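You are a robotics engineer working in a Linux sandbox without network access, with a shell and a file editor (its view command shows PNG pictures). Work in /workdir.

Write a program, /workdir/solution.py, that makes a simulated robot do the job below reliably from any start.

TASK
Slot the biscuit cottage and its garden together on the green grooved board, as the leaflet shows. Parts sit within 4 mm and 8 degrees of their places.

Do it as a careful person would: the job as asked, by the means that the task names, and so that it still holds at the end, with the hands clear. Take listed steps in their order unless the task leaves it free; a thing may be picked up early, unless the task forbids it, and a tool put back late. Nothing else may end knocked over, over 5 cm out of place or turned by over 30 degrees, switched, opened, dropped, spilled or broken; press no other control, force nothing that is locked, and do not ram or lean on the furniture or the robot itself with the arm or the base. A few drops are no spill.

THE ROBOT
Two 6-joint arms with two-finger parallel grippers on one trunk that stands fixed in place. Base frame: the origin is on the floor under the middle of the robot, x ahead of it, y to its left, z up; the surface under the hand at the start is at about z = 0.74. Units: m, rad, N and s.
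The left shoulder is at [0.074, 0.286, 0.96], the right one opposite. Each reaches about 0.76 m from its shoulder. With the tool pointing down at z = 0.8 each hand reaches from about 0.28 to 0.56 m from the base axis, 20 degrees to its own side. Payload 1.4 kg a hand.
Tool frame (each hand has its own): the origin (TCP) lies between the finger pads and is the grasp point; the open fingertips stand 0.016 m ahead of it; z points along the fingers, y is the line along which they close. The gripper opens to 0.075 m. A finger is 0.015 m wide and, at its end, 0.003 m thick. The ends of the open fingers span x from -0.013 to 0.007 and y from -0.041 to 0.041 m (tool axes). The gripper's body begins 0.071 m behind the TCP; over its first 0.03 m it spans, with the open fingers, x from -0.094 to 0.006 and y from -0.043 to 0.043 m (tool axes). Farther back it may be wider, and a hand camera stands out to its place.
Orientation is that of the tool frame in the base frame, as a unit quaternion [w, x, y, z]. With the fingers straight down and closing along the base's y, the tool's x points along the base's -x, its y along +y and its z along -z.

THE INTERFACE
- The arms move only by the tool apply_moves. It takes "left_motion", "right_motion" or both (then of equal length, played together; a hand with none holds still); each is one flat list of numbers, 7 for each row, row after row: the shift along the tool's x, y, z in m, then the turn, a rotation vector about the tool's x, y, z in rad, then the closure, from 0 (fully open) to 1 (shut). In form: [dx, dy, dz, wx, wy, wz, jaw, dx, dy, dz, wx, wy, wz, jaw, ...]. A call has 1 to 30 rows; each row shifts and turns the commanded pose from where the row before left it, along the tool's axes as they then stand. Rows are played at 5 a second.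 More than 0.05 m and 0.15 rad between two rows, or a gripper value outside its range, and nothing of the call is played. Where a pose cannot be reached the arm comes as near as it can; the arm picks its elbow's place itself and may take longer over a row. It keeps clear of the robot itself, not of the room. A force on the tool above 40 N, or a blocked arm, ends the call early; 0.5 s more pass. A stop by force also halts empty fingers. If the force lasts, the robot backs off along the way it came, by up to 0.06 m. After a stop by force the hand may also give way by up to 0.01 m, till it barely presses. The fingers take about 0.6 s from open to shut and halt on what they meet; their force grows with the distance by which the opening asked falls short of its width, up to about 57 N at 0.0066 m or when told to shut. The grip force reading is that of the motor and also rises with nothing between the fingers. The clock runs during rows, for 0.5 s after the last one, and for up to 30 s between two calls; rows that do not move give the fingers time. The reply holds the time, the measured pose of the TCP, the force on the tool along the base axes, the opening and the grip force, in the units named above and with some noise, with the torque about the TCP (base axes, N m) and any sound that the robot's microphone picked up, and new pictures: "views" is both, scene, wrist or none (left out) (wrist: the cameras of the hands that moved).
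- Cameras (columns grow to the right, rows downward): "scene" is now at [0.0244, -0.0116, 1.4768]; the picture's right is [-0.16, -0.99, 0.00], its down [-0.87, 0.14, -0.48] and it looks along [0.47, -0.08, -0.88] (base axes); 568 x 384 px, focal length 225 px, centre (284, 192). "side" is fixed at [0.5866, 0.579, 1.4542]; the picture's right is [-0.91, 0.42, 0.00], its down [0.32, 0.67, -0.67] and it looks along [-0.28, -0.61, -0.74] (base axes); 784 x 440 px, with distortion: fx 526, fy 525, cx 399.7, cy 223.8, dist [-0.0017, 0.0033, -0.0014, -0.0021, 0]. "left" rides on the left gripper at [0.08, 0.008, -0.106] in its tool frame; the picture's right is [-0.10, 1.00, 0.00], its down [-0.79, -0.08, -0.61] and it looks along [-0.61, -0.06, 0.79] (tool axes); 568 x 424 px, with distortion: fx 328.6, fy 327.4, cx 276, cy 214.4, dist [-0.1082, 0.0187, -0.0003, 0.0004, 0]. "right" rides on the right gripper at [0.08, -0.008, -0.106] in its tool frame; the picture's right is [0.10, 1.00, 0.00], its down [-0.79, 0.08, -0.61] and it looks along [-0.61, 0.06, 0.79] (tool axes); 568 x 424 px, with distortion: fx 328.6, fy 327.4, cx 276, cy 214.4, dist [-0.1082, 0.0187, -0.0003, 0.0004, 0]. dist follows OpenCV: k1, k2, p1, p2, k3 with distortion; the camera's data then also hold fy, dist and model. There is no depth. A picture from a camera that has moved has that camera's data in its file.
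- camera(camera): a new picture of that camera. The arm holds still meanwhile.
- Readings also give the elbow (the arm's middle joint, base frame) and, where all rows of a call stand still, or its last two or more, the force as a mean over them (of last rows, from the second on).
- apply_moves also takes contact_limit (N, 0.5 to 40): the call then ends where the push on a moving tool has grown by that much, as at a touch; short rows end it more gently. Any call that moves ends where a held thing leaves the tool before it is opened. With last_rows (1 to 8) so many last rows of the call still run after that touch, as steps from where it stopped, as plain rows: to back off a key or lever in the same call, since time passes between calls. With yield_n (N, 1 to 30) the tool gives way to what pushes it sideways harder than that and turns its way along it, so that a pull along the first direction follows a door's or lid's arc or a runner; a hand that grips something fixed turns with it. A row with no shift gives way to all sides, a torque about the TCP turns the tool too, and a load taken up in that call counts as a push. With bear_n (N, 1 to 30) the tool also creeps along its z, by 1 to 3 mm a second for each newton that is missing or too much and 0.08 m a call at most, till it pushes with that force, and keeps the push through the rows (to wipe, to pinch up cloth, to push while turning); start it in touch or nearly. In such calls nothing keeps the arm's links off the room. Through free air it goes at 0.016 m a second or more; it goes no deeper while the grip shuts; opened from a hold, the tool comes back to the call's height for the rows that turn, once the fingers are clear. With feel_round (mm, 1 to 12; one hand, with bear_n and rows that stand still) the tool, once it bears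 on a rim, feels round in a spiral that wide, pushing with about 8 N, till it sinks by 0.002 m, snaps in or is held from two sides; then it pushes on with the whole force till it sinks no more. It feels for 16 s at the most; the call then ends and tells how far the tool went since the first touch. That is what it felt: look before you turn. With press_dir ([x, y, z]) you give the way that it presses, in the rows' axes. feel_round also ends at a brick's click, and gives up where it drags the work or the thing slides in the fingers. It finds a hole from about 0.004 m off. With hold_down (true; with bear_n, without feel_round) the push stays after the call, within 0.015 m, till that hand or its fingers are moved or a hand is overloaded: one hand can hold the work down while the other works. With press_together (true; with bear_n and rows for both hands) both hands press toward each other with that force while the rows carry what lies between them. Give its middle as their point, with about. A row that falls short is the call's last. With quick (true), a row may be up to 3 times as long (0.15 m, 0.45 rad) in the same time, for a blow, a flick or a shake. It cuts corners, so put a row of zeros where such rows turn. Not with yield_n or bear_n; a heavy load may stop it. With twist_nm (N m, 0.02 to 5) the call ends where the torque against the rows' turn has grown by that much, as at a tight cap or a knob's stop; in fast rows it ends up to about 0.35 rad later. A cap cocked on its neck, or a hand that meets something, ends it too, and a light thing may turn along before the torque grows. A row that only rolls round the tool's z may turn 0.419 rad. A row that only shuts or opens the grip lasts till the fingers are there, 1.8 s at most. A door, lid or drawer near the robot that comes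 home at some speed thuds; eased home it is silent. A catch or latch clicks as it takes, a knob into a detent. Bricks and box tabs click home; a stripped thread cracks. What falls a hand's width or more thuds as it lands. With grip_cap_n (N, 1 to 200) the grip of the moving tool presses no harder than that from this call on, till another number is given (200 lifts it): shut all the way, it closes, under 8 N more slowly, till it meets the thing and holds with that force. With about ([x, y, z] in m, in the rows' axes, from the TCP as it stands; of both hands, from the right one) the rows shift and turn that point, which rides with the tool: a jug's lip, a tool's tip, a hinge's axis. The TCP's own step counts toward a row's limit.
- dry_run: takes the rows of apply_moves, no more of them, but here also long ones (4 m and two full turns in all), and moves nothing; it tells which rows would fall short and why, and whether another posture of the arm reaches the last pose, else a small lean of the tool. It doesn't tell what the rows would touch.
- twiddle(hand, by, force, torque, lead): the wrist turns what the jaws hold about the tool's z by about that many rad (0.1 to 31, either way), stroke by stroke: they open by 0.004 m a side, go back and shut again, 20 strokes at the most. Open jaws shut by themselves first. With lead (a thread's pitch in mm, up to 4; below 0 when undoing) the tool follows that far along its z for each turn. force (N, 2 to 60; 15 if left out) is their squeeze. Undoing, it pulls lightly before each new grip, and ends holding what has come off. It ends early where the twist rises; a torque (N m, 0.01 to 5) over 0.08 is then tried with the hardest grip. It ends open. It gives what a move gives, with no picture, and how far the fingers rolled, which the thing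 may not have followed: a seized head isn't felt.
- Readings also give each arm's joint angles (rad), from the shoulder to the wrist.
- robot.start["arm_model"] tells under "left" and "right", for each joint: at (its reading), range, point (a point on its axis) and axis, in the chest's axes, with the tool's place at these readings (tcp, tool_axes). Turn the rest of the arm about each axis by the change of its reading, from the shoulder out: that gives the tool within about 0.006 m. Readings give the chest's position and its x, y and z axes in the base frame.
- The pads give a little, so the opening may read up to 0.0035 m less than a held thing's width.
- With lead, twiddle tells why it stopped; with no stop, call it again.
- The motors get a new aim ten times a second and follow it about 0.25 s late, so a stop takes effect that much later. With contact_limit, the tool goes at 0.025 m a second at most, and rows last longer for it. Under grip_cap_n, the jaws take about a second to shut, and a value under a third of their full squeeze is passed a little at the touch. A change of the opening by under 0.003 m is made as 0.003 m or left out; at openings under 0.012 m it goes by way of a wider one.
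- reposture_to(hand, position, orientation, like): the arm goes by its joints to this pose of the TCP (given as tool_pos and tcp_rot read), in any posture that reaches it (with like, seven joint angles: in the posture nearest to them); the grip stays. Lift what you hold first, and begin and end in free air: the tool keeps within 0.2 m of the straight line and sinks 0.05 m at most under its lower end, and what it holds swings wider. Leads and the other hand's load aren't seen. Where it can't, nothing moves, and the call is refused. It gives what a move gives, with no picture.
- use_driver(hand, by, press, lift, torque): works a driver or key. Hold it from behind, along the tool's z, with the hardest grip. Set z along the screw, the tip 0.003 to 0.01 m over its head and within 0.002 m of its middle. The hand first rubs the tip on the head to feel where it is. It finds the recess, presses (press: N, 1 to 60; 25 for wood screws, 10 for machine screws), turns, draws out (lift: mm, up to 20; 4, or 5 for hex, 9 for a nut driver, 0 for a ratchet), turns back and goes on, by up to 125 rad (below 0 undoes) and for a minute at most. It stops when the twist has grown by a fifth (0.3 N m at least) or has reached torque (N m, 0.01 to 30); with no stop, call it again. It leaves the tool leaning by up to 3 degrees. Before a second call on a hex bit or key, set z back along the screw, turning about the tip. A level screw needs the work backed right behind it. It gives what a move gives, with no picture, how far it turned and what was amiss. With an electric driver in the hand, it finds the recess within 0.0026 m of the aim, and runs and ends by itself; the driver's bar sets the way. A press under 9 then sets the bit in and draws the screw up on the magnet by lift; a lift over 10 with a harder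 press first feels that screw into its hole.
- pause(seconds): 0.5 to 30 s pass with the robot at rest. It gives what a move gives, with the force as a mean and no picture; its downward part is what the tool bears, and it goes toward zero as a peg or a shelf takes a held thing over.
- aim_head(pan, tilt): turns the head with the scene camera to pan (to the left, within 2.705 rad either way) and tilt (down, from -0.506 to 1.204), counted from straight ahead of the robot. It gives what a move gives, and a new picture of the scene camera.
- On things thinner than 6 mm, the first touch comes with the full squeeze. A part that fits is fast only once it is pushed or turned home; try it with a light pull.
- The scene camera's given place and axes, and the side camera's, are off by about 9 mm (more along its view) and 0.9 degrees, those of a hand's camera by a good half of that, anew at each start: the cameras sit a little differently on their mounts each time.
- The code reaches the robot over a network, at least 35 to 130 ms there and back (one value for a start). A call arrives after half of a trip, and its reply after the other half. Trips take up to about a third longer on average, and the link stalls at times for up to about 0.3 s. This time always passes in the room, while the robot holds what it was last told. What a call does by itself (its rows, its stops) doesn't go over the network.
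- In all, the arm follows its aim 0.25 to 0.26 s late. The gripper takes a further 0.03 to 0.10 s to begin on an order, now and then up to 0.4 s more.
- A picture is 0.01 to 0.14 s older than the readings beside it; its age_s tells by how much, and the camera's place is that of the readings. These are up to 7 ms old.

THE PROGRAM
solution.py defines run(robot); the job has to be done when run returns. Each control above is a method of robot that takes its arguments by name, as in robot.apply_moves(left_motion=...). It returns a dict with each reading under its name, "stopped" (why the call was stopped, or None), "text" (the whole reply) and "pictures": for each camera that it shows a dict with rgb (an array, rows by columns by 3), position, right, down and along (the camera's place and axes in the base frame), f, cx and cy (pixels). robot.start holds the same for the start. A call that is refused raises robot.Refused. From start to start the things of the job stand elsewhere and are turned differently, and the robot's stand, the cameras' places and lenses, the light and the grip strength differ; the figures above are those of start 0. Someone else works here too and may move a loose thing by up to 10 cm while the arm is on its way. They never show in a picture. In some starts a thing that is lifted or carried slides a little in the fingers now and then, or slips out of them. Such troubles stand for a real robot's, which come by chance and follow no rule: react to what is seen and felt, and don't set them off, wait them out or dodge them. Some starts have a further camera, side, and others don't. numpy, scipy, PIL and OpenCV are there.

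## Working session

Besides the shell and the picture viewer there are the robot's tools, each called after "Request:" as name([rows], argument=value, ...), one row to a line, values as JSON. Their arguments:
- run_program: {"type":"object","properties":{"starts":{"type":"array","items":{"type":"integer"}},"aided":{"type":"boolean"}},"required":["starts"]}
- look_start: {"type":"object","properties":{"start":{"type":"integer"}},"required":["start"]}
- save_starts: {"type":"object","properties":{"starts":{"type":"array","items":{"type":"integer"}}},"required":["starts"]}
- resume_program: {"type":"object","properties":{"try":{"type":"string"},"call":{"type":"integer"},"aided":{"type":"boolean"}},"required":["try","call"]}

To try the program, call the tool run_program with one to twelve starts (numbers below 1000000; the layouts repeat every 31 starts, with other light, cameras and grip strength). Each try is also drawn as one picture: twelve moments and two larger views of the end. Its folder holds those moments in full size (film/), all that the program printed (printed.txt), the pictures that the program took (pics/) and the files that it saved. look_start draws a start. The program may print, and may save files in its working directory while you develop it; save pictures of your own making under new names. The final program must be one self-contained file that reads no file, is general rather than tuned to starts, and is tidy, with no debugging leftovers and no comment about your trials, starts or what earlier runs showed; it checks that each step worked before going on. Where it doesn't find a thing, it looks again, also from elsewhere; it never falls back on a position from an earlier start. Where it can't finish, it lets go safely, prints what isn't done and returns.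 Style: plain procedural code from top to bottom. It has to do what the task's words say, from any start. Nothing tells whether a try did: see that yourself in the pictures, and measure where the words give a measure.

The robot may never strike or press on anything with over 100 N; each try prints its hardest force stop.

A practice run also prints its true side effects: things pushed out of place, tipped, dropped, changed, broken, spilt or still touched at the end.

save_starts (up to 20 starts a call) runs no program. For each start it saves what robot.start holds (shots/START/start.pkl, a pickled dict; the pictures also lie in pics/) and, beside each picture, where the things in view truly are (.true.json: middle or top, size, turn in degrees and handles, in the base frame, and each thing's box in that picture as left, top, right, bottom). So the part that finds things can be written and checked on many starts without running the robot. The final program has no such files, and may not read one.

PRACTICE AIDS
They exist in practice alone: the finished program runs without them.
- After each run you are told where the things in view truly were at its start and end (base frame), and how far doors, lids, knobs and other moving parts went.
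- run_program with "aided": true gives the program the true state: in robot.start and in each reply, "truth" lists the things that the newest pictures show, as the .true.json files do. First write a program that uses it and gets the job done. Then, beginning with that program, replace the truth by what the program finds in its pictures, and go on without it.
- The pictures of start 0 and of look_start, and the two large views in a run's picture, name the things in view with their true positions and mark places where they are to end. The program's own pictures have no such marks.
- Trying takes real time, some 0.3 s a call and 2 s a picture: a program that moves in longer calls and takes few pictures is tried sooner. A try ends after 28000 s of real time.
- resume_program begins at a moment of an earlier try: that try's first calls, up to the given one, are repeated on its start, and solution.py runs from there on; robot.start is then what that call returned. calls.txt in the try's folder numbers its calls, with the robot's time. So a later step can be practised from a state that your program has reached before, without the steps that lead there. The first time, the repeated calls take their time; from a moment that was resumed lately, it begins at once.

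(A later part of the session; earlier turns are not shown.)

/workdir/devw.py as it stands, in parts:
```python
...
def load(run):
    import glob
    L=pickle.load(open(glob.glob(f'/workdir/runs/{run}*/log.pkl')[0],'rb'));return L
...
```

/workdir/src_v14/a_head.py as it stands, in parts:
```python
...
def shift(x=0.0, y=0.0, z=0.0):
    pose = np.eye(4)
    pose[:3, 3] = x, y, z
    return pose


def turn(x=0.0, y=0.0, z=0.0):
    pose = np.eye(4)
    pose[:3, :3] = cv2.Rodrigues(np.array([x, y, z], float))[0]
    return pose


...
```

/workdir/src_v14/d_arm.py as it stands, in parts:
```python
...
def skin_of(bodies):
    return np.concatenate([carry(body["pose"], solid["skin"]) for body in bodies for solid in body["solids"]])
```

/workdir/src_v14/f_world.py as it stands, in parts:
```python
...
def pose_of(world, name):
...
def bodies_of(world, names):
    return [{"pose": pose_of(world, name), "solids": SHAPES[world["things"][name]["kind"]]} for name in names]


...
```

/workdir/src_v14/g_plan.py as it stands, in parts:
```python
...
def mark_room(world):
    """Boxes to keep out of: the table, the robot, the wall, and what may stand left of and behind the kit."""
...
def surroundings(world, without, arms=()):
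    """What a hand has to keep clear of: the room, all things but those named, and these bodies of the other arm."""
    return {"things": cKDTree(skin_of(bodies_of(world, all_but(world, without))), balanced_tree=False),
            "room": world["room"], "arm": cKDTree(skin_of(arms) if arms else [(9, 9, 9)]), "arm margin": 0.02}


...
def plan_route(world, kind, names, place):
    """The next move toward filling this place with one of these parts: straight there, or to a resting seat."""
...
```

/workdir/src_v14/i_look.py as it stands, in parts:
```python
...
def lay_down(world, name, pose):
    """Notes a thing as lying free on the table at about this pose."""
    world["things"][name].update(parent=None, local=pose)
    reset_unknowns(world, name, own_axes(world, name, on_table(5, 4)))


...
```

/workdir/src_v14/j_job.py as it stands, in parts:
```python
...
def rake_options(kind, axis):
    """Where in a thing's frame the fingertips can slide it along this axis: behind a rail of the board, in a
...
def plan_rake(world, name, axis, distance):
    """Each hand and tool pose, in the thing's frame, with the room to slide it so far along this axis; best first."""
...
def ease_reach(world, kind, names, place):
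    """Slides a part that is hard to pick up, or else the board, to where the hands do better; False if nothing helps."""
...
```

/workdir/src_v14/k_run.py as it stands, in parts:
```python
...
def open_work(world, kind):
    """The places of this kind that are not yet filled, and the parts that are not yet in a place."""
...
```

```bash
cd /workdir && cat src/c_shapes.py src/d_arm.py
```

```text
# ---------------------------------------------------------------- the kit (mm)
# A standing biscuit has x along it, y through it and z up from the middle of its foot.

LAWN_TOP, RACK_TOP, RAIL = 5, 8, 9
SLOPE = np.arctan2(38, 56)
SLOPE_FRAME = shift(z=100 * MM) @ turn(y=SLOPE) @ shift(x=42.5 * MM)
TAB = carry(SLOPE_FRAME, np.array([(7, 0, 0), (7, 0, 9), (4, 0, 13), (-4, 0, 13), (-7, 0, 9), (-7, 0, 0)]) * MM)
TIERS = [(34, 0), (34, 10), (36, 18), (23, 36), (29, 36), (17, 58), (21.5, 58)]
HALF_OUTLINES = {
    "wall": [(54, 0), (54, 60), (41.6, 60), (39.6, 57), (39.6, 30.5), (30.4, 30.5), (30.4, 57), (28.4, 60)],
    "gable": [(27, 0), (27, 11), (31.4, 17), (31.4, 31), (40.6, 31), (40.6, 17), (45, 11), (45, 0), (56, 0), (56, 62),
              *(TAB[:, ::2] / MM), (3.8, 97.4), (3.8, 115.5), (2.3, 118)],
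    "cleft tree": TIERS + [(13, 72), (6.6, 72), (4.6, 69), (4.6, 38)],
    "pointed tree": [(4.6, 39), (4.6, 17), (9, 11), (9, 0)] + TIERS + [(0, 90)],
    "toadstool": [(11, 0), (11, 10), (9, 24), (22, 24), (20.3, 33.2), (15.6, 41), (8.4, 46.2), (0, 48)],
    "frog": [(22, 0), (22, 11), (27, 19.5), (19, 26.5), (21, 38.5), (18.5, 50), (14, 54), (8.5, 53.5), (4, 48.5),
             (0, 47.5)],
    "gate": [(22, 0), (22, 30), (20.3, 36.1), (15.6, 41.3), (8.4, 44.8), (0, 46)],
    "fence": [(34, 0), (34, 30), (25.5, 38), (17, 30), (8.5, 38), (0, 30)],
}
GUMDROP = np.array([(12.2, 0), (12.1, 5), (11.7, 10), (10.5, 14.5), (8.7, 18.5), (5, 21.2), (1, 22)])
ICING = {"cleft tree": "leaf", "pointed tree": "fir", "toadstool": "red", "frog": "leaf", "gate": "yellow"}
GROOVE_LENGTH = {"wall": 115.1, "gable": 119.2, "cleft tree": 75.2, "pointed tree": 75.2, "toadstool": 29.2,
                 "frog": 51.3, "gate": 51.3, "fence": 75.2}

# Kind, x, y and heading in degrees of each groove.
BOARD_GROOVES = [("cleft tree", 82, 55.5, 0), ("wall", -81, 35.5, 90), ("wall", -9, 35.5, 90),
                 ("toadstool", -85, -52.5, 0), ("frog", 62, -34.5, 0), ("gate", 0, -91.5, 0),
                 ("fence", -132, -39.5, 90), ("fence", 132, -39.5, 90), ("fence", -72, -91.5, 0), ("fence", 72, -91.5, 0)]
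RACK_GROOVES = {
    "house rack": [("wall", 0, -63, 0), ("wall", 0, -21, 0), ("gable", 0, 21, 0), ("gable", 0, 63, 0)],
    "garden rack": [("fence", -46, -90, 0), ("fence", 46, -90, 0), ("fence", -46, -45, 0), ("fence", 46, -45, 0),
                    ("gate", -46, 0, 0), ("toadstool", 46, 0, 0), ("frog", -46, 45, 0), ("cleft tree", 46, 45, 0),
                    ("pointed tree", -46, 90, 0)],
}
PLATES = ("board", *RACK_GROOVES)
PATH = [(-54, -5.5), (-45.7, -43.6), (-14.2, -65.1), (-8.6, -95), (9.9, -93), (2.3, -54.6), (-30, -32.6), (-36.6, -1.7)]


def spot(x, y, z, heading):
    return shift(x * MM, y * MM, z * MM) @ turn(z=heading * DEG)


def grooved_plate(length, width, top, grooves, paint, rail_paint):
    return [prism([rectangle(0, 0, length, width)], 0, top, paint, paint, step=4)] + [
        prism([rectangle(0, 0, GROOVE_LENGTH[kind], 14.7)], 0, RAIL, rail_paint, paint, spot(x, y, top, heading), 4)
        for kind, x, y, heading in grooves]


SHAPES = {kind: [prism([mirrored(half)], -4, 4, ICING.get(kind, "biscuit"), "biscuit", UPRIGHT, 2.5)]
          for kind, half in HALF_OUTLINES.items()}
SHAPES["roof"] = [prism([rectangle(0, 0, 112, 58), rectangle(-35, 0, 10, 15.6)[::-1], rectangle(35, 0, 10, 15.6)[::-1]],
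                        0, 8, "pink", "biscuit")]
SHAPES["gumdrop"] = [dome(GUMDROP, "red")]
SHAPES["house rack"] = grooved_plate(132, 160, RACK_TOP, RACK_GROOVES["house rack"], "rack", "rack")
SHAPES["garden rack"] = grooved_plate(182, 216, RACK_TOP, RACK_GROOVES["garden rack"], "rack", "rack")
SHAPES["board"] = grooved_plate(290, 215, LAWN_TOP, BOARD_GROOVES, "lawn", "rail") + [
    prism([ellipse(65.4, -43.5, 42.2, 33.5, 60)], LAWN_TOP, LAWN_TOP + 0.05, "pond", "pond"),
    prism([PATH], LAWN_TOP, LAWN_TOP + 0.05, "path", "path")]
SKINS = {kind: np.concatenate([solid["skin"] for solid in solids]) for kind, solids in SHAPES.items()}

# Where the parts belong in the board's frame, and the order of the leaflet's steps.
HOUSE = spot(-45, 35.5, LAWN_TOP, 0)
PLACES = {kind: [spot(x, y, LAWN_TOP, heading) for k, x, y, heading in BOARD_GROOVES if k == kind]
          for kind, *_ in BOARD_GROOVES}
PLACES["pointed tree"] = [PLACES["cleft tree"][0] @ turn(z=90 * DEG)]
PLACES["gable"] = [HOUSE @ shift(y=y * MM) for y in (-35, 35)]
PLACES["roof"] = [HOUSE @ turn(z=side) @ SLOPE_FRAME @ turn(z=90 * DEG) for side in (0, np.pi)]
PLACES["gumdrop"] = [gable @ shift(z=108.5 * MM) for gable in PLACES["gable"]]
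COVERED = ("cleft tree", "wall", "gable")
ORDER = ["cleft tree", "wall", "pointed tree", "gable", "roof", "toadstool", "frog", "gumdrop", "gate", "fence"]


# ---------------------------------------------------------------- the arms' geometry

SHOULDER = {"left": shift(0.06, 0.3, 0.96), "right": shift(0.06, -0.3, 0.96)}
UPPER, FORE, KINK, WRIST, HAND, CRANK, OUTSET = 0.264, 0.2522, 0.2402, 0.074, 0.1663, 0.044, 0.02
JOINT_AXES = (2, 1, 1, 1, 2, 2)
JOINT_LOW = np.array([-2.5, -1.536, 0.45, -1.536, -1.536, -2.059])
JOINT_HIGH = np.array([2.5, 2.059, 3.054, 1.536, 1.536, 2.059])
DOWN = turn(y=np.pi)
FULL_OPENING, FINGERTIP = 0.075, 0.015


def box_corners(xs, ys, zs):
    return [(x, y, z) for x in xs for y in ys for z in zs]


def finger(side):
    """One finger, from its inner face outward; each section is (z, x of its back, thickness)."""
    sections = [[(x, side * y, z) for x in (back, 6) for y in (0, thickness)]
                for z, back, thickness in ((15, -7, 3), (-15, -33, 9), (-37, -57, 18), (-53, -96, 28), (-72, -96, 28))]
    return [lump(sections[0] + sections[1], "finger", 3), lump(sections[1] + sections[2], "finger", 6),
            lump(sections[2] + sections[3] + sections[4], "finger", 10)]


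FINGERS = {side: finger(side) for side in (-1, 1)}
PALM = [lump(box_corners((-96, 6), (-45, 45), (-100, -62)), "finger", 12),
        lump([(x, y, z) for x, y in ellipse(-44, 0, 33, 33, 8) for z in (-100, -205)], "finger", 16)]
HAND_CAMERA = [lump([(x, y, z) for x, z in ellipse(87, -115, 16, 16, 8) for y in (-19, 19)], "finger", 8),
               lump(box_corners((-10, 75), (-12, 12), (-122, -108)), "finger", 12)]
LINKS = {1: [lump(box_corners((-34, 34), (-34, 34), (20, 230)), "finger", 40)],
         2: [lump(box_corners((-42, 60), (-40, 40), (-42, 96)), "finger", 34),
             lump(box_corners((60, 245), (-34, 34), (24, 96)), "finger", 34)],
         3: [lump(box_corners((-35, 110), (-36, 36), (-40, 75)), "finger", 24)]}


def joints_for(shoulder, tool):
    """The six joint angles (elbow up) for this tool pose; a pose out of reach gives a straight elbow."""
    x_axis, z_axis = tool[:3, 0], tool[:3, 2]
    wrist = tool[:3, 3] - CRANK * x_axis - HAND * z_axis - shoulder[:3, 3]
    pan = np.arctan2(wrist[1], wrist[0])
    outward, aside = np.array([np.cos(pan), np.sin(pan), 0]), np.array([-np.sin(pan), np.cos(pan), 0])
    pitch = np.arctan2(-z_axis[2], z_axis @ outward)
    out = np.hypot(wrist[0], wrist[1]) - OUTSET - WRIST * np.cos(pitch)
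    up = wrist[2] + WRIST * np.sin(pitch)
    span = np.hypot(out, up)
    lift = np.arctan2(out, up) - np.arccos(min((UPPER ** 2 + span ** 2 - FORE ** 2) / (2 * UPPER * span), 1))
    elbow = KINK + np.arccos(np.clip((span ** 2 - UPPER ** 2 - FORE ** 2) / (2 * UPPER * FORE), -1, 1))
    x_unrolled = -np.sin(pitch) * outward - (0, 0, np.cos(pitch))
    y_unrolled = z_axis[[1, 2, 0]] * x_unrolled[[2, 0, 1]] - z_axis[[2, 0, 1]] * x_unrolled[[1, 2, 0]]
    roll = np.arctan2(y_unrolled @ x_axis, x_unrolled @ x_axis)
    yaw = np.arcsin(np.clip(z_axis @ aside, -1, 1))
    return np.array([pan, lift, elbow, pitch - lift - elbow + np.pi / 2, yaw, roll])


def leeway(joints):
    """How far the joints stay from the ends of their ranges (rad)."""
    return min((joints - JOINT_LOW).min(), (JOINT_HIGH - joints).min())


def links_at(shoulder, joints):
    """The frames of the six joints, and last the tool's."""
    pan, lift, elbow, pitch, yaw, roll = joints
    frames = [shoulder @ turn(z=pan)]
    for step in (shift(x=OUTSET) @ turn(y=lift),
                 shift(z=UPPER) @ turn(y=elbow - np.pi / 2),
                 shift(x=FORE * np.cos(KINK), z=FORE * np.sin(KINK)) @ turn(y=pitch),
                 shift(x=WRIST) @ turn(z=yaw),
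                 turn(y=np.pi / 2) @ turn(z=roll),
                 shift(x=CRANK, z=HAND)):
        frames.append(frames[-1] @ step)
    return frames


def arm_bodies(shoulder, joints, opening):
    """The two fingers, palm, camera, upper arm, forearm and wrist as bodies."""
    links = links_at(shoulder, joints)
    return ([{"pose": links[-1] @ shift(y=side * opening / 2), "solids": FINGERS[side]} for side in (-1, 1)]
            + [{"pose": links[-1], "solids": solids} for solids in (PALM, HAND_CAMERA)]
            + [{"pose": links[number], "solids": solids} for number, solids in LINKS.items()])


def skin_of(bodies):
    return np.concatenate([carry(body["pose"], solid["skin"]) for body in bodies for solid in body["solids"]])
```

```bash
cd /workdir && cat > /tmp/r5.py <<'EOF'
import sys; sys.path.insert(0,'/workdir')
import core
from core import *
import pickle,time,copy
run='074_start167'
S=pickle.load(open(f'/workdir/runs/{run}/steps.pkl','rb'))
print([(i,s['kind']) for i,s in enumerate(S)])
w0=[s for s in S if s['kind']=='gumdrop'][-1]['world']
w=copy.deepcopy(w0);places,names=open_work(w,'gumdrop');n=names[0]
print(names,[ (m,pose_of(w,m)[:3,3].round(4)) for m in w['things'] if 'gumdrop' in m or 'rack' in m], w['wall'], w['front'])
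for x in (.5737,.45):
    lay_down(w,n,shift(x,w['wall']+.0102,TABLE_Z))
    kind,pose,group='gumdrop',pose_of(w,n),[n]
    skin,around=skin_of(bodies_of(w,group))[::5],surroundings(w,group)
    print('gap',gap(around,skin,np.zeros(len(skin))))
    least=min(gap(around,skin,np.zeros(len(skin)))-MM,4*MM)
    for ang in (180,175,170,160,150,135,0,10,20):
        axis=turn(z=ang*DEG)[:3,0]
        t=time.time()
        r=list(islice(plan_rake(w,n,axis,0.0),1))
        r2=list(islice(plan_rake(w,n,axis,0.07),1))
        print(x,ang,len(r),len(r2),len(list(rake_options('gumdrop',axis))),round(time.time()-t,1),flush=True)
EOF
timeout 550 python3 /tmp/r5.py
```

```text
[(0, 'cleft tree'), (1, 'cleft tree'), (2, 'wall'), (3, 'wall'), (4, 'pointed tree'), (5, 'gable'), (6, 'gable'), (7, 'roof'), (8, 'roof'), (9, 'toadstool'), (10, 'frog'), (11, 'gumdrop'), (12, 'cleft tree')]
['gumdrop 1'] [('house rack', array([0.5078, 0.2196, 0.74  ])), ('garden rack', array([ 0.4474, -0.3206,  0.74  ])), ('gumdrop 1', array([ 0.5737, -0.4873,  0.74  ])), ('gumdrop 2', array([0.3904, 0.0109, 0.8529]))] -0.4979999999999999 0.18188618680558705
gap 0.0006922161528286064
0.5737 180 1 1 1581 1.9
0.5737 175 0 0 1581 2.5
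0.5737 170 0 0 1581 2.3
0.5737 160 0 0 1581 2.3
0.5737 150 0 0 1581 2.3
0.5737 135 0 0 1581 2.3
0.5737 0 1 1 1581 3.3
0.5737 10 0 0 1581 6.6
0.5737 20 0 0 1581 5.0
gap 0.0006922161528286064
0.45 180 1 1 1581 1.9
0.45 175 1 0 1581 5.1
0.45 170 0 0 1581 6.1
0.45 160 0 0 1581 4.7
0.45 150 0 0 1581 4.0
0.45 135 0 0 1581 3.6
0.45 0 1 1 1581 3.6
0.45 10 0 0 1581 5.9
0.45 20 0 0 1581 5.0
```

```bash
cd /workdir && python3 -c "
import json
L=json.load(open('layout.json'))
print(type(L))
k='12' if isinstance(L,dict) else 12
print(L[k])
" | cut -c1-1500; ls runs | grep -E "start(12|43|74|105|136|167)$"; grep -n -i "gumdrop" runs/074_start167/dev.txt | head -30 | cut -c1-220
```

```text
<class 'dict'>
{'wall': -0.495, 'leaflet': -0.24299999999999966, 'gum': [[0.283, -0.297], [0.58, -0.477]]}
019_start12
030_start43
035_start43
037_start74
052_start105
053_start105
060_start136
062_start136
063_start136
064_start136
074_start167
14:  48    sight gumdrop 1 [(0.94, 573.0, -485.0), (0.93, 285.0, -302.0)]
15:  48    pic 0 scene gumdrop 1 None rel 0.0 own [0. 0. 0.] [0. 0. 0.] 
16:  49    sight gumdrop 2 [(0.93, 285.0, -302.0)]
17:  50    pic 0 scene gumdrop 2 None rel 0.0 own [0. 0. 0.] [0. 0. 0.] 
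62: 180    pic 17 right gumdrop 1 0.98 rel 4.0 own [-0.4 -2.1  0. ] [0. 0. 0.] 
65: 185    pic 18 right gumdrop 2 0.76 rel 3.6 own [-2.6 -1.2  0. ] [0. 0. 0.] 
72: 185    gumdrop 1 [ 573.1 -486.8  740. ] [ 0.  0. -0.]
73: 185    gumdrop 2 [ 282.4 -303.2  740. ] [0. 0. 0.]
397:1000 TAKE gumdrop 2 right edge+0 at [-0.  0. 18.] tilt 0 cost 0.0 to board [-45.   1.] call 463
399:1007    pic 128 right gumdrop 2 0.76 rel 2.8 own [ 0.3 -1.2 -0. ] [-0.  0.  0.] 
410:1034    pic 129 left  gumdrop 2 1.0 rel 0.8 own [ 0.3 -0.1 -0.1] [-0.  -0.1  0. ] 
412:1036    pic 130 right gumdrop 2 0.81 rel 0.8 own [ 0.7 -0.1 -0.2] [ 0.1 -0.3 -0. ] 
417:1054    pic 132 left  gumdrop 2 0.96 rel 0.7 own [-0.1 -0.  -0.1] [-0.1  0.4  0. ] 
420:1060    pic 133 left  gumdrop 2 0.82 rel 0.7 own [-0.4 -0.3 -0.4] [ 0.3 -0.1 -0. ] 
421:1060  set True gumdrop 2 misfit [0.7 0.3] pre -0.6/1.4/1 call 489 t 842.6
422:1148 FAILED gumdrop
425:1173 END t 883.8 cpu 176 open {'gumdrop': 1, 'gate': 1, 'fence': 4}
426:1173   worst ((np.float64(475.1227986994758), np.float64(0.22918414783178542)), 'gumdrop 1')
427:Not done: 1 x gumdrop not in place.
```

```bash
cd /workdir && cat src/i_look.py
```

```text
# ---------------------------------------------------------------- looking for things

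NUDGED = (on_table(3, 2), on_table(10, 7))
UNSETTLED = (spread(3, 3, 5, 5, 5, 4),)
SETTLED, PROPPED = spread(0.8, 0.8, 0.8, 1.5, 1, 1), spread(4, 4, 4, 6, 6, 6)
CELL = 3 * MM
NOWHERE = shift(0.4, 0, 0)
HEAD_SQUARES = [(0.42, -0.32), (0.42, 0), (0.42, 0.32), (0.66, -0.32)], 0.24


def look(world, camera):
    """A new view from this camera."""
    view = make_view(world["robot"].camera(camera=camera)["pictures"][camera])
    view["camera"] = camera + " camera"
    if view["camera"] not in world["things"]:
        put(world, view["camera"], None, None, view["pose"], HEAD_ERROR)
    view["pose"] = pose_of(world, view["camera"])
    return view


def painted(view, bodies, points):
    """The colour, as its difference from the mat's, that the bodies show toward each of these points."""
    eye = view["pose"][:3, 3]
    paint = cast(bodies, eye, unit(points.reshape(-1, 3) - eye))[1].reshape(points.shape[:2])
    return tones(RGB)[paint, 1:] - tones(RGB[PAINT["mat"]])[1:], paint


def level_grid(middle, half, z):
    line = np.arange(-round(half / CELL), round(half / CELL) + 1) * CELL
    return np.stack(np.meshgrid(middle[0] + line, middle[1] + line, [z], indexing="ij"), -1)[:, :, 0]


def resembles(seen, paint, least):
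    """Where these colours are this paint's, at no less than this share of its strength."""
    colour = (tones(RGB[paint]) - tones(RGB[PAINT["mat"]]))[1:]
    share = np.clip(seen @ colour / (colour @ colour + 1e-6), least, 1.3)
    return np.linalg.norm(seen - share[..., None] * colour, axis=-1) < 0.06 + 0.18 * np.linalg.norm(colour)


def widened(mask):
    return cv2.dilate(mask.astype(np.uint8), np.ones((5, 5))) > 0


def unexplained(world, view, names, grid):
    """The picture's colours on this grid, blank wherever things other than those named account for them."""
    _, paint = painted(view, occluders(world, view["camera"], names), grid)
    pixels = project(view, grid.reshape(-1, 3)).reshape(*grid.shape[:2], 2)
    seen = sample(view["tones"], pixels)[..., 1:]
    shown = in_picture(view, pixels, 1) & (paint != PAINT["finger"])
    whites = view["tones"][(view["tones"][..., 0] > np.median(view["tones"][..., 0]))
                           & (np.abs(view["tones"][..., 1:]).max(-1) < 0.2)]
    seen = seen - (np.median(whites[:, 1:], axis=0) if len(whites) else 0)
    for number in np.unique(paint):
        shown &= ~(resembles(seen, number, 0) & widened(paint == number))
    return (seen * shown[..., None]).astype(np.float32)


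def sightings(world, view, name, rest, middle, half):
    """The likeliest poses of a thing that lies as rest does, near middle; best first, each with its score."""
    names = [name, *children(world, name)]
    bodies = [dict(body, pose=inv(pose_of(world, name)) @ body["pose"]) for body in bodies_of(world, names)]
    skin = carry(rest, skin_of(bodies[name in RACK_GROOVES:]))
    radius, level = np.linalg.norm(skin[:, :2], axis=1).max() + 0.01, TABLE_Z + skin[:, 2].mean()
    patch = level_grid(middle, radius, level)
    seen = unexplained(world, view, names, level_grid(middle, half + radius, level))
    kind = world["things"][name]["kind"]
    found = []
    span = 360 if name in PLATES or rest[2, 2] < 0.5 else 1 if kind == "gumdrop" else 180
    for heading in np.arange(0, span, 6 if radius > 0.09 else 10) * DEG:
        pose = shift(*middle[:2], TABLE_Z) @ turn(z=heading) @ rest
        colours, _ = painted(view, [dict(body, pose=pose @ body["pose"]) for body in bodies], patch)
        colours = cv2.GaussianBlur(colours, (0, 0), 0.8)
        mask = cv2.dilate((np.abs(colours).max(-1) > 0.1).astype(np.float32), np.ones((7, 7)))
        score = 2 * cv2.matchTemplate(seen, colours, cv2.TM_CCORR) / (
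            cv2.matchTemplate((seen ** 2).sum(-1), mask, cv2.TM_CCORR) + (colours ** 2).sum() + 1e-6)
        for cell in np.argwhere((score == cv2.dilate(score, np.ones((9, 9)))) & (score > 0.3)):
            found.append((score[tuple(cell)], shift(*(cell - (np.array(score.shape) - 1) / 2) * CELL) @ pose))
    return sorted(found, key=lambda sighting: -sighting[0])


def greenness(world, view, xs, ys):
    """How green the table's plane looks on this grid; masked where it is hidden."""
    grid = np.stack(np.meshgrid(xs, ys, [TABLE_Z], indexing="ij"), -1)[:, :, 0]
    pixels = project(view, grid.reshape(-1, 3)).reshape(*grid.shape[:2], 2)
    hidden = painted(view, occluders(world, view["camera"], []), grid)[1] != PAINT["mat"]
    hidden = cv2.dilate(hidden.astype(np.uint8), np.ones((3, 21))) | ~in_picture(view, pixels, 1)
    return np.ma.array(-sample(view["tones"], pixels)[..., 1], mask=hidden)


def measure_room(world, view):
    """Finds the wall, where the green table ends on the right, and follows the leaflet's right edge down to its foot."""
    view["pose"], ys = pose_of(world, view["camera"]), np.arange(-0.64, 0.1, MM)
    green = greenness(world, view, np.arange(0.3, 0.7, 0.01), ys)
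    rise = np.median([np.convolve(row, np.hanning(15), "same") for row in np.diff(green).filled(0)], axis=0)
    edge = rise[:np.searchsorted(ys, -0.38)].argmax()
    grey, mint = np.ma.median(green[:, edge - 15:edge - 8]), np.ma.median(green[:, edge + 8:edge + 15])
    mark_room(world)
    behind = greenness(world, view, world["corners"][1, 0] + np.arange(0.13, 0, -0.005), ys)[:, edge + 20:]
    ends = [ys[edge + 20 + (np.convolve(white, np.ones(10), "same") > 5).argmax()]
            for white in (np.abs(behind - grey) < (mint - grey) / 2).filled(False)]
    foot = np.median(ends[:5])
    for end in ends[5:]:
        foot = end if -2 * MM < end - foot < 8 * MM else foot
    world["wall"], world["leaflet"] = ys[edge], foot - 8 * MM
    mark_room(world)


def distinct(found, count):
    """The first few of these sightings that differ in place or heading."""
    kept = []
    for score, pose in sorted(found, key=lambda sighting: -sighting[0]):
        if all(np.linalg.norm(pose[:3, 3] - k[:3, 3]) > 0.02 or pose[:3, 0] @ k[:3, 0] < 0.8 for _, k in kept):
            kept.append((score, pose))
    return kept[:count]


def viewpoints(world, hand, point, distances, elevations, count=600):
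    """Random reachable joint angles at which the hand's camera has this point in the clear part of its picture."""
    random, mount = world["random"], world["things"][hand + " camera"]["local"]
    bearing = np.arctan2(*(point - SHOULDER[hand][:3, 3])[1::-1])
    for _ in range(count):
        sight = turn(z=bearing + random.uniform(-1.9, 1.9)) @ turn(y=np.pi / 2 + random.uniform(*elevations) * DEG)
        camera = (shift(*point) @ sight @ shift(z=-random.uniform(*distances)) @ turn(z=random.uniform(-np.pi, np.pi))
                  @ turn(x=-random.uniform(6, 20) * DEG))
        if strain(world, hand, camera @ inv(mount)) < 0.3:
            yield joints_for(shoulder_of(world, hand), camera @ inv(mount)), camera


def watch(world, hand, names, distances=(0.2, 0.36), elevations=(20, 60), unlike=None, avoid=()):
    """Moves this hand to where its camera sees the most of these things, and otherwise than from the point unlike.

    It keeps clear of the other arm, and of any bodies to avoid."""
    if children(world, hand):
        return False
    movers = bodies_of(world, names)
    around = surroundings(world, [], [*arm_now(world, other(hand)), *avoid])
    others = bodies_of(world, all_but(world, names)) + arm_now(world, other(hand))
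    shoulder, middle, choices = shoulder_of(world, hand), skin_of(movers).mean(0), []
    for joints, camera in viewpoints(world, hand, middle, distances, elevations, 3000):
        if arm_gap(world, around, hand, joints, FULL_OPENING) > 20 * MM:
            edges = visible_edges(dict(world["lens"][hand], pose=camera), movers,
                                  others + arm_bodies(shoulder, joints, FULL_OPENING)[:3])
            sight = unit(middle - camera[:3, 3])
            score = edges["weight"].sum() / np.sqrt(np.linalg.norm(middle - camera[:3, 3])) if edges else 0
            if world["things"][names[0]]["kind"] in (*HALF_OUTLINES, "roof"):
                score *= 0.3 + abs(sight @ (movers[0]["pose"] @ movers[0]["solids"][0]["frame"])[:3, 2])
            if unlike is not None:
                score *= 0.2 + np.linalg.norm(np.cross(sight, unit(middle - unlike)))
            choices.append((score, joints))
        if len(choices) == 20:
            break
    choices.sort(key=lambda choice: -choice[0])
    return any(score > 0 and travel(world, hand, joints, FULL_OPENING) for score, joints in choices[:10])


def fits(share):
    return share is not None and share >= GOOD_SHARE


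def missing(world, name):
    return pose_of(world, name)[2, 3] < TABLE_Z / 2


def nearest_first(point):
    return HANDS if point[1] > -0.02 else HANDS[::-1]


def confirm(world, view, name):
    """Tracks what a thing stands on and then the thing itself; the share of its edges that match."""
    parent = world["things"][name]["parent"]
    if parent:
        track(world, view, parent, NUDGED)
    return track(world, view, name, UNSETTLED if parent else NUDGED)


def inspect(world, name, looks=1):
    """Takes close looks at a thing from different sides, if need be with each hand; True if so many of them find it."""
    unlike = None
    for hand in nearest_first(pose_of(world, name)[:3, 3]) * looks:
        if looks and watch(world, hand, showing(world, name), (0.2, 0.28), (35, 80), unlike):
            looks -= fits(confirm(world, look(world, hand), name))
            unlike = pose_of(world, hand + " camera")[:3, 3]
    return looks == 0


def lay_down(world, name, pose):
    """Notes a thing as lying free on the table at about this pose."""
    world["things"][name].update(parent=None, local=pose)
    reset_unknowns(world, name, own_axes(world, name, on_table(5, 4)))


def lies_clear(world, name):
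    """Whether a thing, laid flat on the table, would have nothing else under it or against it."""
    others = cKDTree(skin_of(bodies_of(world, all_but(world, [name]))))
    return others.query(skin_of(bodies_of(world, [name])))[0].min() > 8 * MM


def table_sightings(world, view, name, middles, half):
    """The two likeliest poses of a thing that lies or stands in these squares.

    What is wholly on the leaflet or among the other things on the table is no part."""
    kind = world["things"][name]["kind"]
    found = [sighting for middle, rest in product(middles, [lying_pose(kind)] + [np.eye(4)] * (kind in HALF_OUTLINES))
             for sighting in sightings(world, view, name, rest, middle, half)]
    points = np.outer((-1, 0, 1), (0.045 * (kind == "roof"), 0, 0))
    return distinct([(score, pose) for score, pose in found
                     if name in PLATES or any(is_free(world, point) for point in carry(pose, points))], 2)


def overlook(world, point, eyes=()):
    """A view of this point from a hand high above it, or far from these earlier viewpoints; None if no hand gets there."""
    choices = []
    for hand in HANDS:
        around = surroundings(world, [], arm_now(world, other(hand)))
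        clear = ((joints, camera[:3, 3]) for joints, camera in viewpoints(world, hand, point, (0.3, 0.36), (50, 90))
                 if not children(world, hand) and arm_gap(world, around, hand, joints, FULL_OPENING) == FAR)
        choices += [(min((np.linalg.norm(eye - earlier) for earlier in eyes), default=eye[2]), hand, joints)
                    for joints, eye in islice(clear, 12)]
    for _, hand, joints in sorted(choices, key=lambda choice: -choice[0])[:4]:
        if travel(world, hand, joints, FULL_OPENING):
            return look(world, hand)
    return None


def clue_from(world, view, name, middle):
    """What a view tells of a lost part, ray by ray through a grid on the table.

    Each ray votes for it (1), against it (-1) or not at all, down to the height where it meets something else."""
    grid, eye = level_grid(middle, 0.24, TABLE_Z), view["pose"][:3, 3]
    rays, solid = unit(grid.reshape(-1, 3) - eye), SHAPES[world["things"][name]["kind"]][0]
    far, paint, *_ = cast(occluders(world, view["camera"], [name]), eye, rays)
    seen, paints = unexplained(world, view, [name], grid), [solid["face"], solid.get("side", solid["face"])]
    telling = in_picture(view, project(view, grid.reshape(-1, 3)), 1).reshape(grid.shape[:2])
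    telling &= ~widened(np.isin(paint, paints).reshape(telling.shape))
    votes = np.where(np.any([resembles(seen, each, 0.7) for each in paints], axis=0), 1.0, -1.0 * telling)
    votes = np.pad(cv2.GaussianBlur(votes, (0, 0), 0.8)[1:-1, 1:-1], 1)
    heights = (eye[2] + far * rays[:, 2]).reshape(votes.shape)
    return {"eye": eye, "corner": grid[0, 0], "map": np.dstack([votes, heights]).astype(np.float32)}


def agreement(clues, points, normals):
    """How well the clues bear out each of many poses of a flat part, given by points on it and its face's normal."""
    total = np.zeros(len(points))
    for clue in clues:
        sight = points - clue["eye"]
        cells = (clue["eye"] + sight * (TABLE_Z - clue["eye"][2]) / sight[..., 2:] - clue["corner"]) / CELL
        votes, heights = sample(clue["map"], cells[..., 1::-1]).transpose(2, 0, 1)
        facing = 0.15 + np.abs((normals * unit(sight.mean(1))).sum(1))
        total += facing * (votes * (points[..., 2] > heights - 3 * MM)).mean(1)
    return total


def likely_poses(world, kind, clues, near):
    """The two poses near this point that agree best with the clues, climbed to from many random ones."""
    random, middle, tumbles = world["random"], SKINS[kind].mean(0), kind != "gumdrop"
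    skin, normal = random.choice(SKINS[kind], 150) - middle, SHAPES[kind][0]["frame"][:3, 2]
    core = skin - 0.7 * np.outer(skin @ normal, normal)
    turns = Rotation.from_rotvec(Rotation.random(8000, random).as_rotvec() * tumbles).as_matrix()
    places = np.r_[near[:2], TABLE_Z] + random.uniform((-0.12, -0.12, 0), (0.12, 0.12, 0.1), (len(turns), 3))
    scores = np.full(len(turns), -np.inf)
    for stride in np.geomspace(1, 0.04, 240):
        steps = random.normal(size=(2, len(turns), 3)) * stride
        new_turns = Rotation.from_rotvec(0.4 * steps[0] * tumbles).as_matrix() @ turns
        new_places = places + 0.012 * steps[1]
        new_places[:, 2] = np.maximum(new_places[:, 2], TABLE_Z - (new_turns[:, 2] @ skin.T).min(1))
        new_scores = agreement(clues, core @ new_turns.transpose(0, 2, 1) + new_places[:, None], new_turns @ normal)
        better = new_scores > scores
        turns[better], places[better], scores[better] = new_turns[better], new_places[better], new_scores[better]
        best = np.argsort(-scores)[:max(int(0.9 * len(scores)), 200)]
        turns, places, scores = turns[best], places[best], scores[best]
    poses = [shift(*place) @ turn(*rotation) @ shift(*-middle)
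             for place, rotation in zip(places, Rotation.from_matrix(turns).as_rotvec())]
    return distinct([(score, pose) for score, pose in zip(scores, poses) if score > max(0.25, 0.8 * scores[0])], 2)


def find_tumbled(world, name, near):
    """Finds a part near this point however it lies, by its colours in three views; True once close looks confirm it."""
    kind, clues = world["things"][name]["kind"], []
    lay_down(world, name, NOWHERE)
    for _ in range(3):
        view = overlook(world, np.r_[near[:2], TABLE_Z + 0.02], [clue["eye"] for clue in clues])
        if view:
            for plate in PLATES:
                track(world, view, plate, NUDGED)
            view["pose"] = pose_of(world, view["camera"])
            clues.append(clue_from(world, view, name, near))
    for _, pose in likely_poses(world, kind, clues, near):
        if kind == "roof" and pose[2, 2] < 0:
            pose = pose @ shift(z=8 * MM) @ turn(x=np.pi)
        put(world, name, kind, None, pose, PROPPED)
        if inspect(world, name, 2):
            if in_place(world, name):
                put(world, name, kind, "board", inv(pose_of(world, "board")) @ pose_of(world, name), SETTLED)
            return True
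    return False


def find_lying(world, view, name, middles, half):
    """Follows up the sightings of a thing in these squares of a view; True once a close look confirms one."""
    lay_down(world, name, NOWHERE)
    for _, pose in table_sightings(world, view, name, middles, half):
        lay_down(world, name, pose)
        if inspect(world, name) if name in PLATES or lies_clear(world, name) else find_tumbled(world, name, pose[:3, 3]):
            return True
    return False


def seek(world, name):
    """Searches for a thing that is not where it was: from the head, close by with the hands, then all over the table."""
    near = pose_of(world, name)[:3, 3]
    lay_down(world, name, NOWHERE)
    park_both(world)
    found = (find_lying(world, look(world, "scene"), name, *HEAD_SQUARES)
             or name not in PLATES and find_tumbled(world, name, near))
    spots = [np.array((x, y, TABLE_Z)) for x in (0.3, 0.5, 0.7) for y in (-0.42, -0.2, 0.02, 0.24)]
    for point in sorted([np.r_[near[:2], TABLE_Z], *spots], key=lambda point: np.linalg.norm(point - near)):
        if not found and is_free(world, point):
            view = overlook(world, point)
            found = bool(view) and find_lying(world, view, name, [point], 0.14)
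    if not found:
        lay_down(world, name, NOWHERE)
    mark_room(world)
    return found


def calibrate(world, hand):
    """Learns the arm's errors from views of the board in widely differing postures; True if enough of them fit."""
    around = surroundings(world, [], arm_now(world, other(hand)))
    choices = [joints for joints, _ in viewpoints(world, hand, pose_of(world, "board")[:3, 3], (0.22, 0.3), (45, 90))
               if arm_gap(world, around, hand, joints, FULL_OPENING) > 0.035]
    postures, learned = [], 0
    while choices and len(postures) < 5:
        postures.append(max(choices, key=lambda joints: min(np.linalg.norm(joints - p) for p in postures or [PARK[hand]])))
    for joints in sorted(postures, key=lambda joints: joints[5]):
        if travel(world, hand, joints, FULL_OPENING):
            if not (fits(track(world, look(world, hand), "board")) or seek(world, "board")):
                return False
            learned += 1
    return learned >= 3


def survey(world):
    """Finds the kit from the head, and with the board learns how the arms and their cameras truly stand."""
    put(world, "board", "board", None, NOWHERE, on_table(5, 4))
    for rack in RACK_GROOVES:
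        put_rack(world, rack, NOWHERE, on_table(5, 4))
    for kind in ("roof", "gumdrop"):
        for number in (1, 2):
            put(world, f"{kind} {number}", kind, None, NOWHERE, on_table(5, 4))
    mark_room(world)
    park_both(world)
    world["robot"].aim_head(pan=0.0, tilt=1.05)
    view = look(world, "scene")
    for name in children(world, None):
        for _, pose in table_sightings(world, view, name, *HEAD_SQUARES)[:1]:
            lay_down(world, name, pose)
            track(world, view, name)
        if name == PLATES[-1]:
            measure_room(world, view)
    if missing(world, "board") and not seek(world, "board"):
        return False
    if not all(calibrate(world, hand) and park(world, hand) for hand in HANDS):
        return False
    measure_room(world, view)
    found = all(inspect(world, name) or seek(world, name) for name in children(world, None)[1:])
    mark_room(world)
    world["front"] = skin_of(bodies_of(world, children(world, None)))[:, 0].min()
    return found
```

```bash
cd /workdir && for r in 053_start105 060_start136 062_start136 063_start136 064_start136; do echo == $r; grep -i -E "gumdrop 1 \[|RAKE|TAKE gumdrop|set .* gumdrop|wall -|END|Not done" runs/$r/dev.txt | cut -c1-170 | head -12; done; cat v/wall.py | head -40
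```

```text
== 053_start105
  41   room wall -489.0 leaflet -230.0
  45    sight gumdrop 1 [(0.94, 567.0, -470.0), (0.93, 273.0, -299.0)]
 105   room wall -490.0 leaflet -229.0
 126    gumdrop 1 [ 569.5 -471.1  740. ] [ 0.   0.  -0.5]
 539 RAKE board [375.  -32.5 740. ] [  -0.2   -0.  -167.1] way [-0.22  0.97] 40.0 call 286
 567  raked True board [365.9   1.5 740. ] [  -0.2   -0.  -168.6]
 832 TAKE gumdrop 2 right edge+0 at [-0.  0. 18.] tilt 0 cost 0.0 to board [-45.   1.] call 447
 881  set True gumdrop 2 misfit [0.3 0.3] pre 0.8/1.9/-1 call 477 t 820.8
 927 RAKE gumdrop 1 [ 569.3 -470.4  740. ] [ 0.   0.  -0.7] way [-0.98  0.17] 150.0 call 477
 964  raked True gumdrop 1 [ 414.7 -446.   740. ] [ 0.   0.  -0.5]
 965 TAKE gumdrop 1 right edge+21 at [ 3.  0. 18.] tilt 0 cost 0.3 to board [-45.  70.] call 498
1023  set True gumdrop 1 misfit [0.9 0.9] pre -0.4/1.9/0 call 532 t 939.4
== 060_start136
  56   room wall -500.0 leaflet -225.0
  63    sight gumdrop 1 [(0.91, 570.0, -482.0), (0.88, 276.0, -302.0)]
 131   room wall -498.0 leaflet -223.0
 158    gumdrop 1 [ 568.1 -482.4  740. ] [0. 0. 0.]
 519 RAKE board [378.8 -38.4 740. ] [  -0.1    0.  -168.1] way [-0.98 -0.21] 40.0 call 261
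 546  raked True board [342.5 -45.1 740.1] [  -0.1    0.  -167.1]
1598 TAKE gumdrop 2 right edge+0 at [-0.  0. 18.] tilt 0 cost 0.0 to board [-45.   1.] call 844
1642  set True gumdrop 2 misfit [1.3 0.3] pre 0.5/2.0/-0 call 872 t 1421.8
1718 RAKE gumdrop 1 [ 566.7 -482.7  740. ] [0. 0. 0.] way [-1.    0.09] 150.0 call 872
1748  raked True gumdrop 1 [ 414.1 -469.   740. ] [ 0.  0. -0.]
1767 TAKE gumdrop 1 right edge+21 at [ 4.  2. 19.] tilt 0 cost 2.1 to None [ 262. -300.] call 889
1808  set True gumdrop 1 misfit [268.5   0.2] pre 3.9/2.4/2 call 911 t 1537.9
== 062_start136
== 063_start136
== 064_start136
import sys; sys.path.insert(0,'/workdir')
from core import *
import glob,pickle
tiles=[]
for d in sorted(glob.glob('/workdir/runs/07[234]_*/log.pkl')):
    L=pickle.load(open(d,'rb'));wall=L[-1]['world']['wall'];best=None
    for e in L[12:]:
        if e['camera']!='right' or 'after' not in e: continue
        w=e['after'];P=pose_of(w,'right camera');q=dict(e['pic']);q['rgb']=np.zeros((424,568,3),'u1');v=make_view(q) if best is None else dict(best[2]);v['pose']=P
        pts=np.c_[np.arange(.3,.62,.01),np.full(32,wall),np.full(32,TABLE_Z)];ok=in_picture(v,project(v,pts),20)
        if ok.sum()>8:
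            sc=np.linalg.norm(pts[ok]-P[:3,3],axis=1).min()
            if best is None or sc<best[0]: best=(sc,e,v)
    if best is None: continue
    sc,e,_=best;q=dict(e['pic']);q['rgb']=cv2.imdecode(q['rgb'],1);v=make_view(q);v['pose']=pose_of(e['after'],'right camera')
    g=np.stack(np.meshgrid(np.arange(.62,.28,-.001),wall+np.arange(.02,-.03,-.00025),[TABLE_Z],indexing='ij'),-1)[:,:,0]
    px=project(v,g.reshape(-1,3)).reshape(*g.shape[:2],2);im=(sample(v['rgb'],px)*in_picture(v,px,1)[...,None]).astype('u1')[...,::-1].copy()
    for k in range(0,200,20): im[::6,k]=(0,0,255) if k==80 else (255,0,0)
    cv2.putText(im,'%s %.0f'%(d.split('start')[1][:3],wall*1e3),(2,14),0,.5,(0,255,255),1);tiles.append(im)
tiles+=[tiles[0]*0]*(-len(tiles)%8)
cv2.imwrite('/workdir/v/o.png',np.vstack([np.hstack(tiles[i:i+8]) for i in range(0,len(tiles),8)]))grep: runs/062_start136/dev.txt: No such file or directory
grep: runs/063_start136/dev.txt: No such file or directory
grep: runs/064_start136/dev.txt: No such file or directory
```

```bash
cd /workdir && cat ed.py && cat > /tmp/r6.py <<'EOF'
import sys; sys.path.insert(0,'/workdir')
import core
from core import *
import pickle,time,copy
run=sys.argv[1]
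S=pickle.load(open(f'/workdir/runs/{run}/steps.pkl','rb'));w0=[s for s in S if s['kind']=='gumdrop'][-1]['world']
def fake_rake(w,n,axis,d):
    h,t=next(plan_rake(w,n,axis,d));P=pose_of(w,n);print('   rake',n,(P[:3,:3]@axis).round(2),d,h,(P@t)[:3,2].round(2),(t[:3,3]*1e3).round(1),flush=True);lay_down(w,n,P@shift(*axis*d));return True
core.rake=fake_rake
for g in eval(sys.argv[2]):
    w=copy.deepcopy(w0);places,names=open_work(w,'gumdrop');n=names[0];w['wall']=pose_of(w,n)[1,3]-.0122-g*MM;mark_room(w);t=time.time();print(run,g,n,w['wall'],flush=True)
    for i in range(4):
        p=plan_route(w,'gumdrop',[n],places[0]);print('   plan',p and (round(p['cost'],1),p['grip']['rough']),round(time.time()-t),flush=True)
        if p and p['cost']<=AWKWARD or not ease_reach(w,'gumdrop',[n],places[0]): break
EOF
(timeout 550 python3 /tmp/r6.py 074_start167 "(4,2)" > /tmp/o1.txt 2>&1 & timeout 550 python3 /tmp/r6.py 074_start167 "(3,5)" > /tmp/o2.txt 2>&1; wait; cat /tmp/o1.txt /tmp/o2.txt)
```

```text
def sub(f,*pairs):
    s=open('/workdir/src/'+f.removesuffix('.py')+'.py').read()
    for a,b in pairs:
        assert s.count(a)==1,(f,s.count(a),a)
        s=s.replace(a,b)
    open('/workdir/src/'+f.removesuffix('.py')+'.py','w').write(s)
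def redo(f,start,end,new):
    s=open('/workdir/src/'+f.removesuffix('.py')+'.py').read();a=s.index(start);b=s.index(end,a+1) if end else len(s)
    open('/workdir/src/'+f.removesuffix('.py')+'.py','w').write(s[:a]+new+s[b:])
074_start167 4 gumdrop 1 -0.5035083418369278
   plan (np.float64(4.5), True) 22
   rake gumdrop 1 [-0.98  0.17  0.  ] 0.15 right [ 0.18 -0.61 -0.77] [21.1  0.5 20.4]
   plan (np.float64(0.7), False) 79
074_start167 2 gumdrop 1 -0.5015083418369278
   plan None 24
   rake gumdrop 1 [-1.    0.09  0.  ] 0.15 right [ 0.25 -0.52 -0.81] [20.7  0.1 20.5]
   plan (np.float64(2.1), True) 153
074_start167 3 gumdrop 1 -0.5025083418369278
   plan (np.float64(5.0), True) 21
   rake gumdrop 1 [-0.98  0.17  0.  ] 0.11 right [ 0.18 -0.61 -0.77] [21.1  0.5 20.4]
   plan (np.float64(0.5), False) 84
074_start167 5 gumdrop 1 -0.5045083418369278
   plan (np.float64(4.1), True) 24
   rake gumdrop 1 [-0.98  0.17  0.  ] 0.15 right [ 0.2  -0.54 -0.81] [21.2  1.2 20.5]
   plan (np.float64(0.4), False) 82
```

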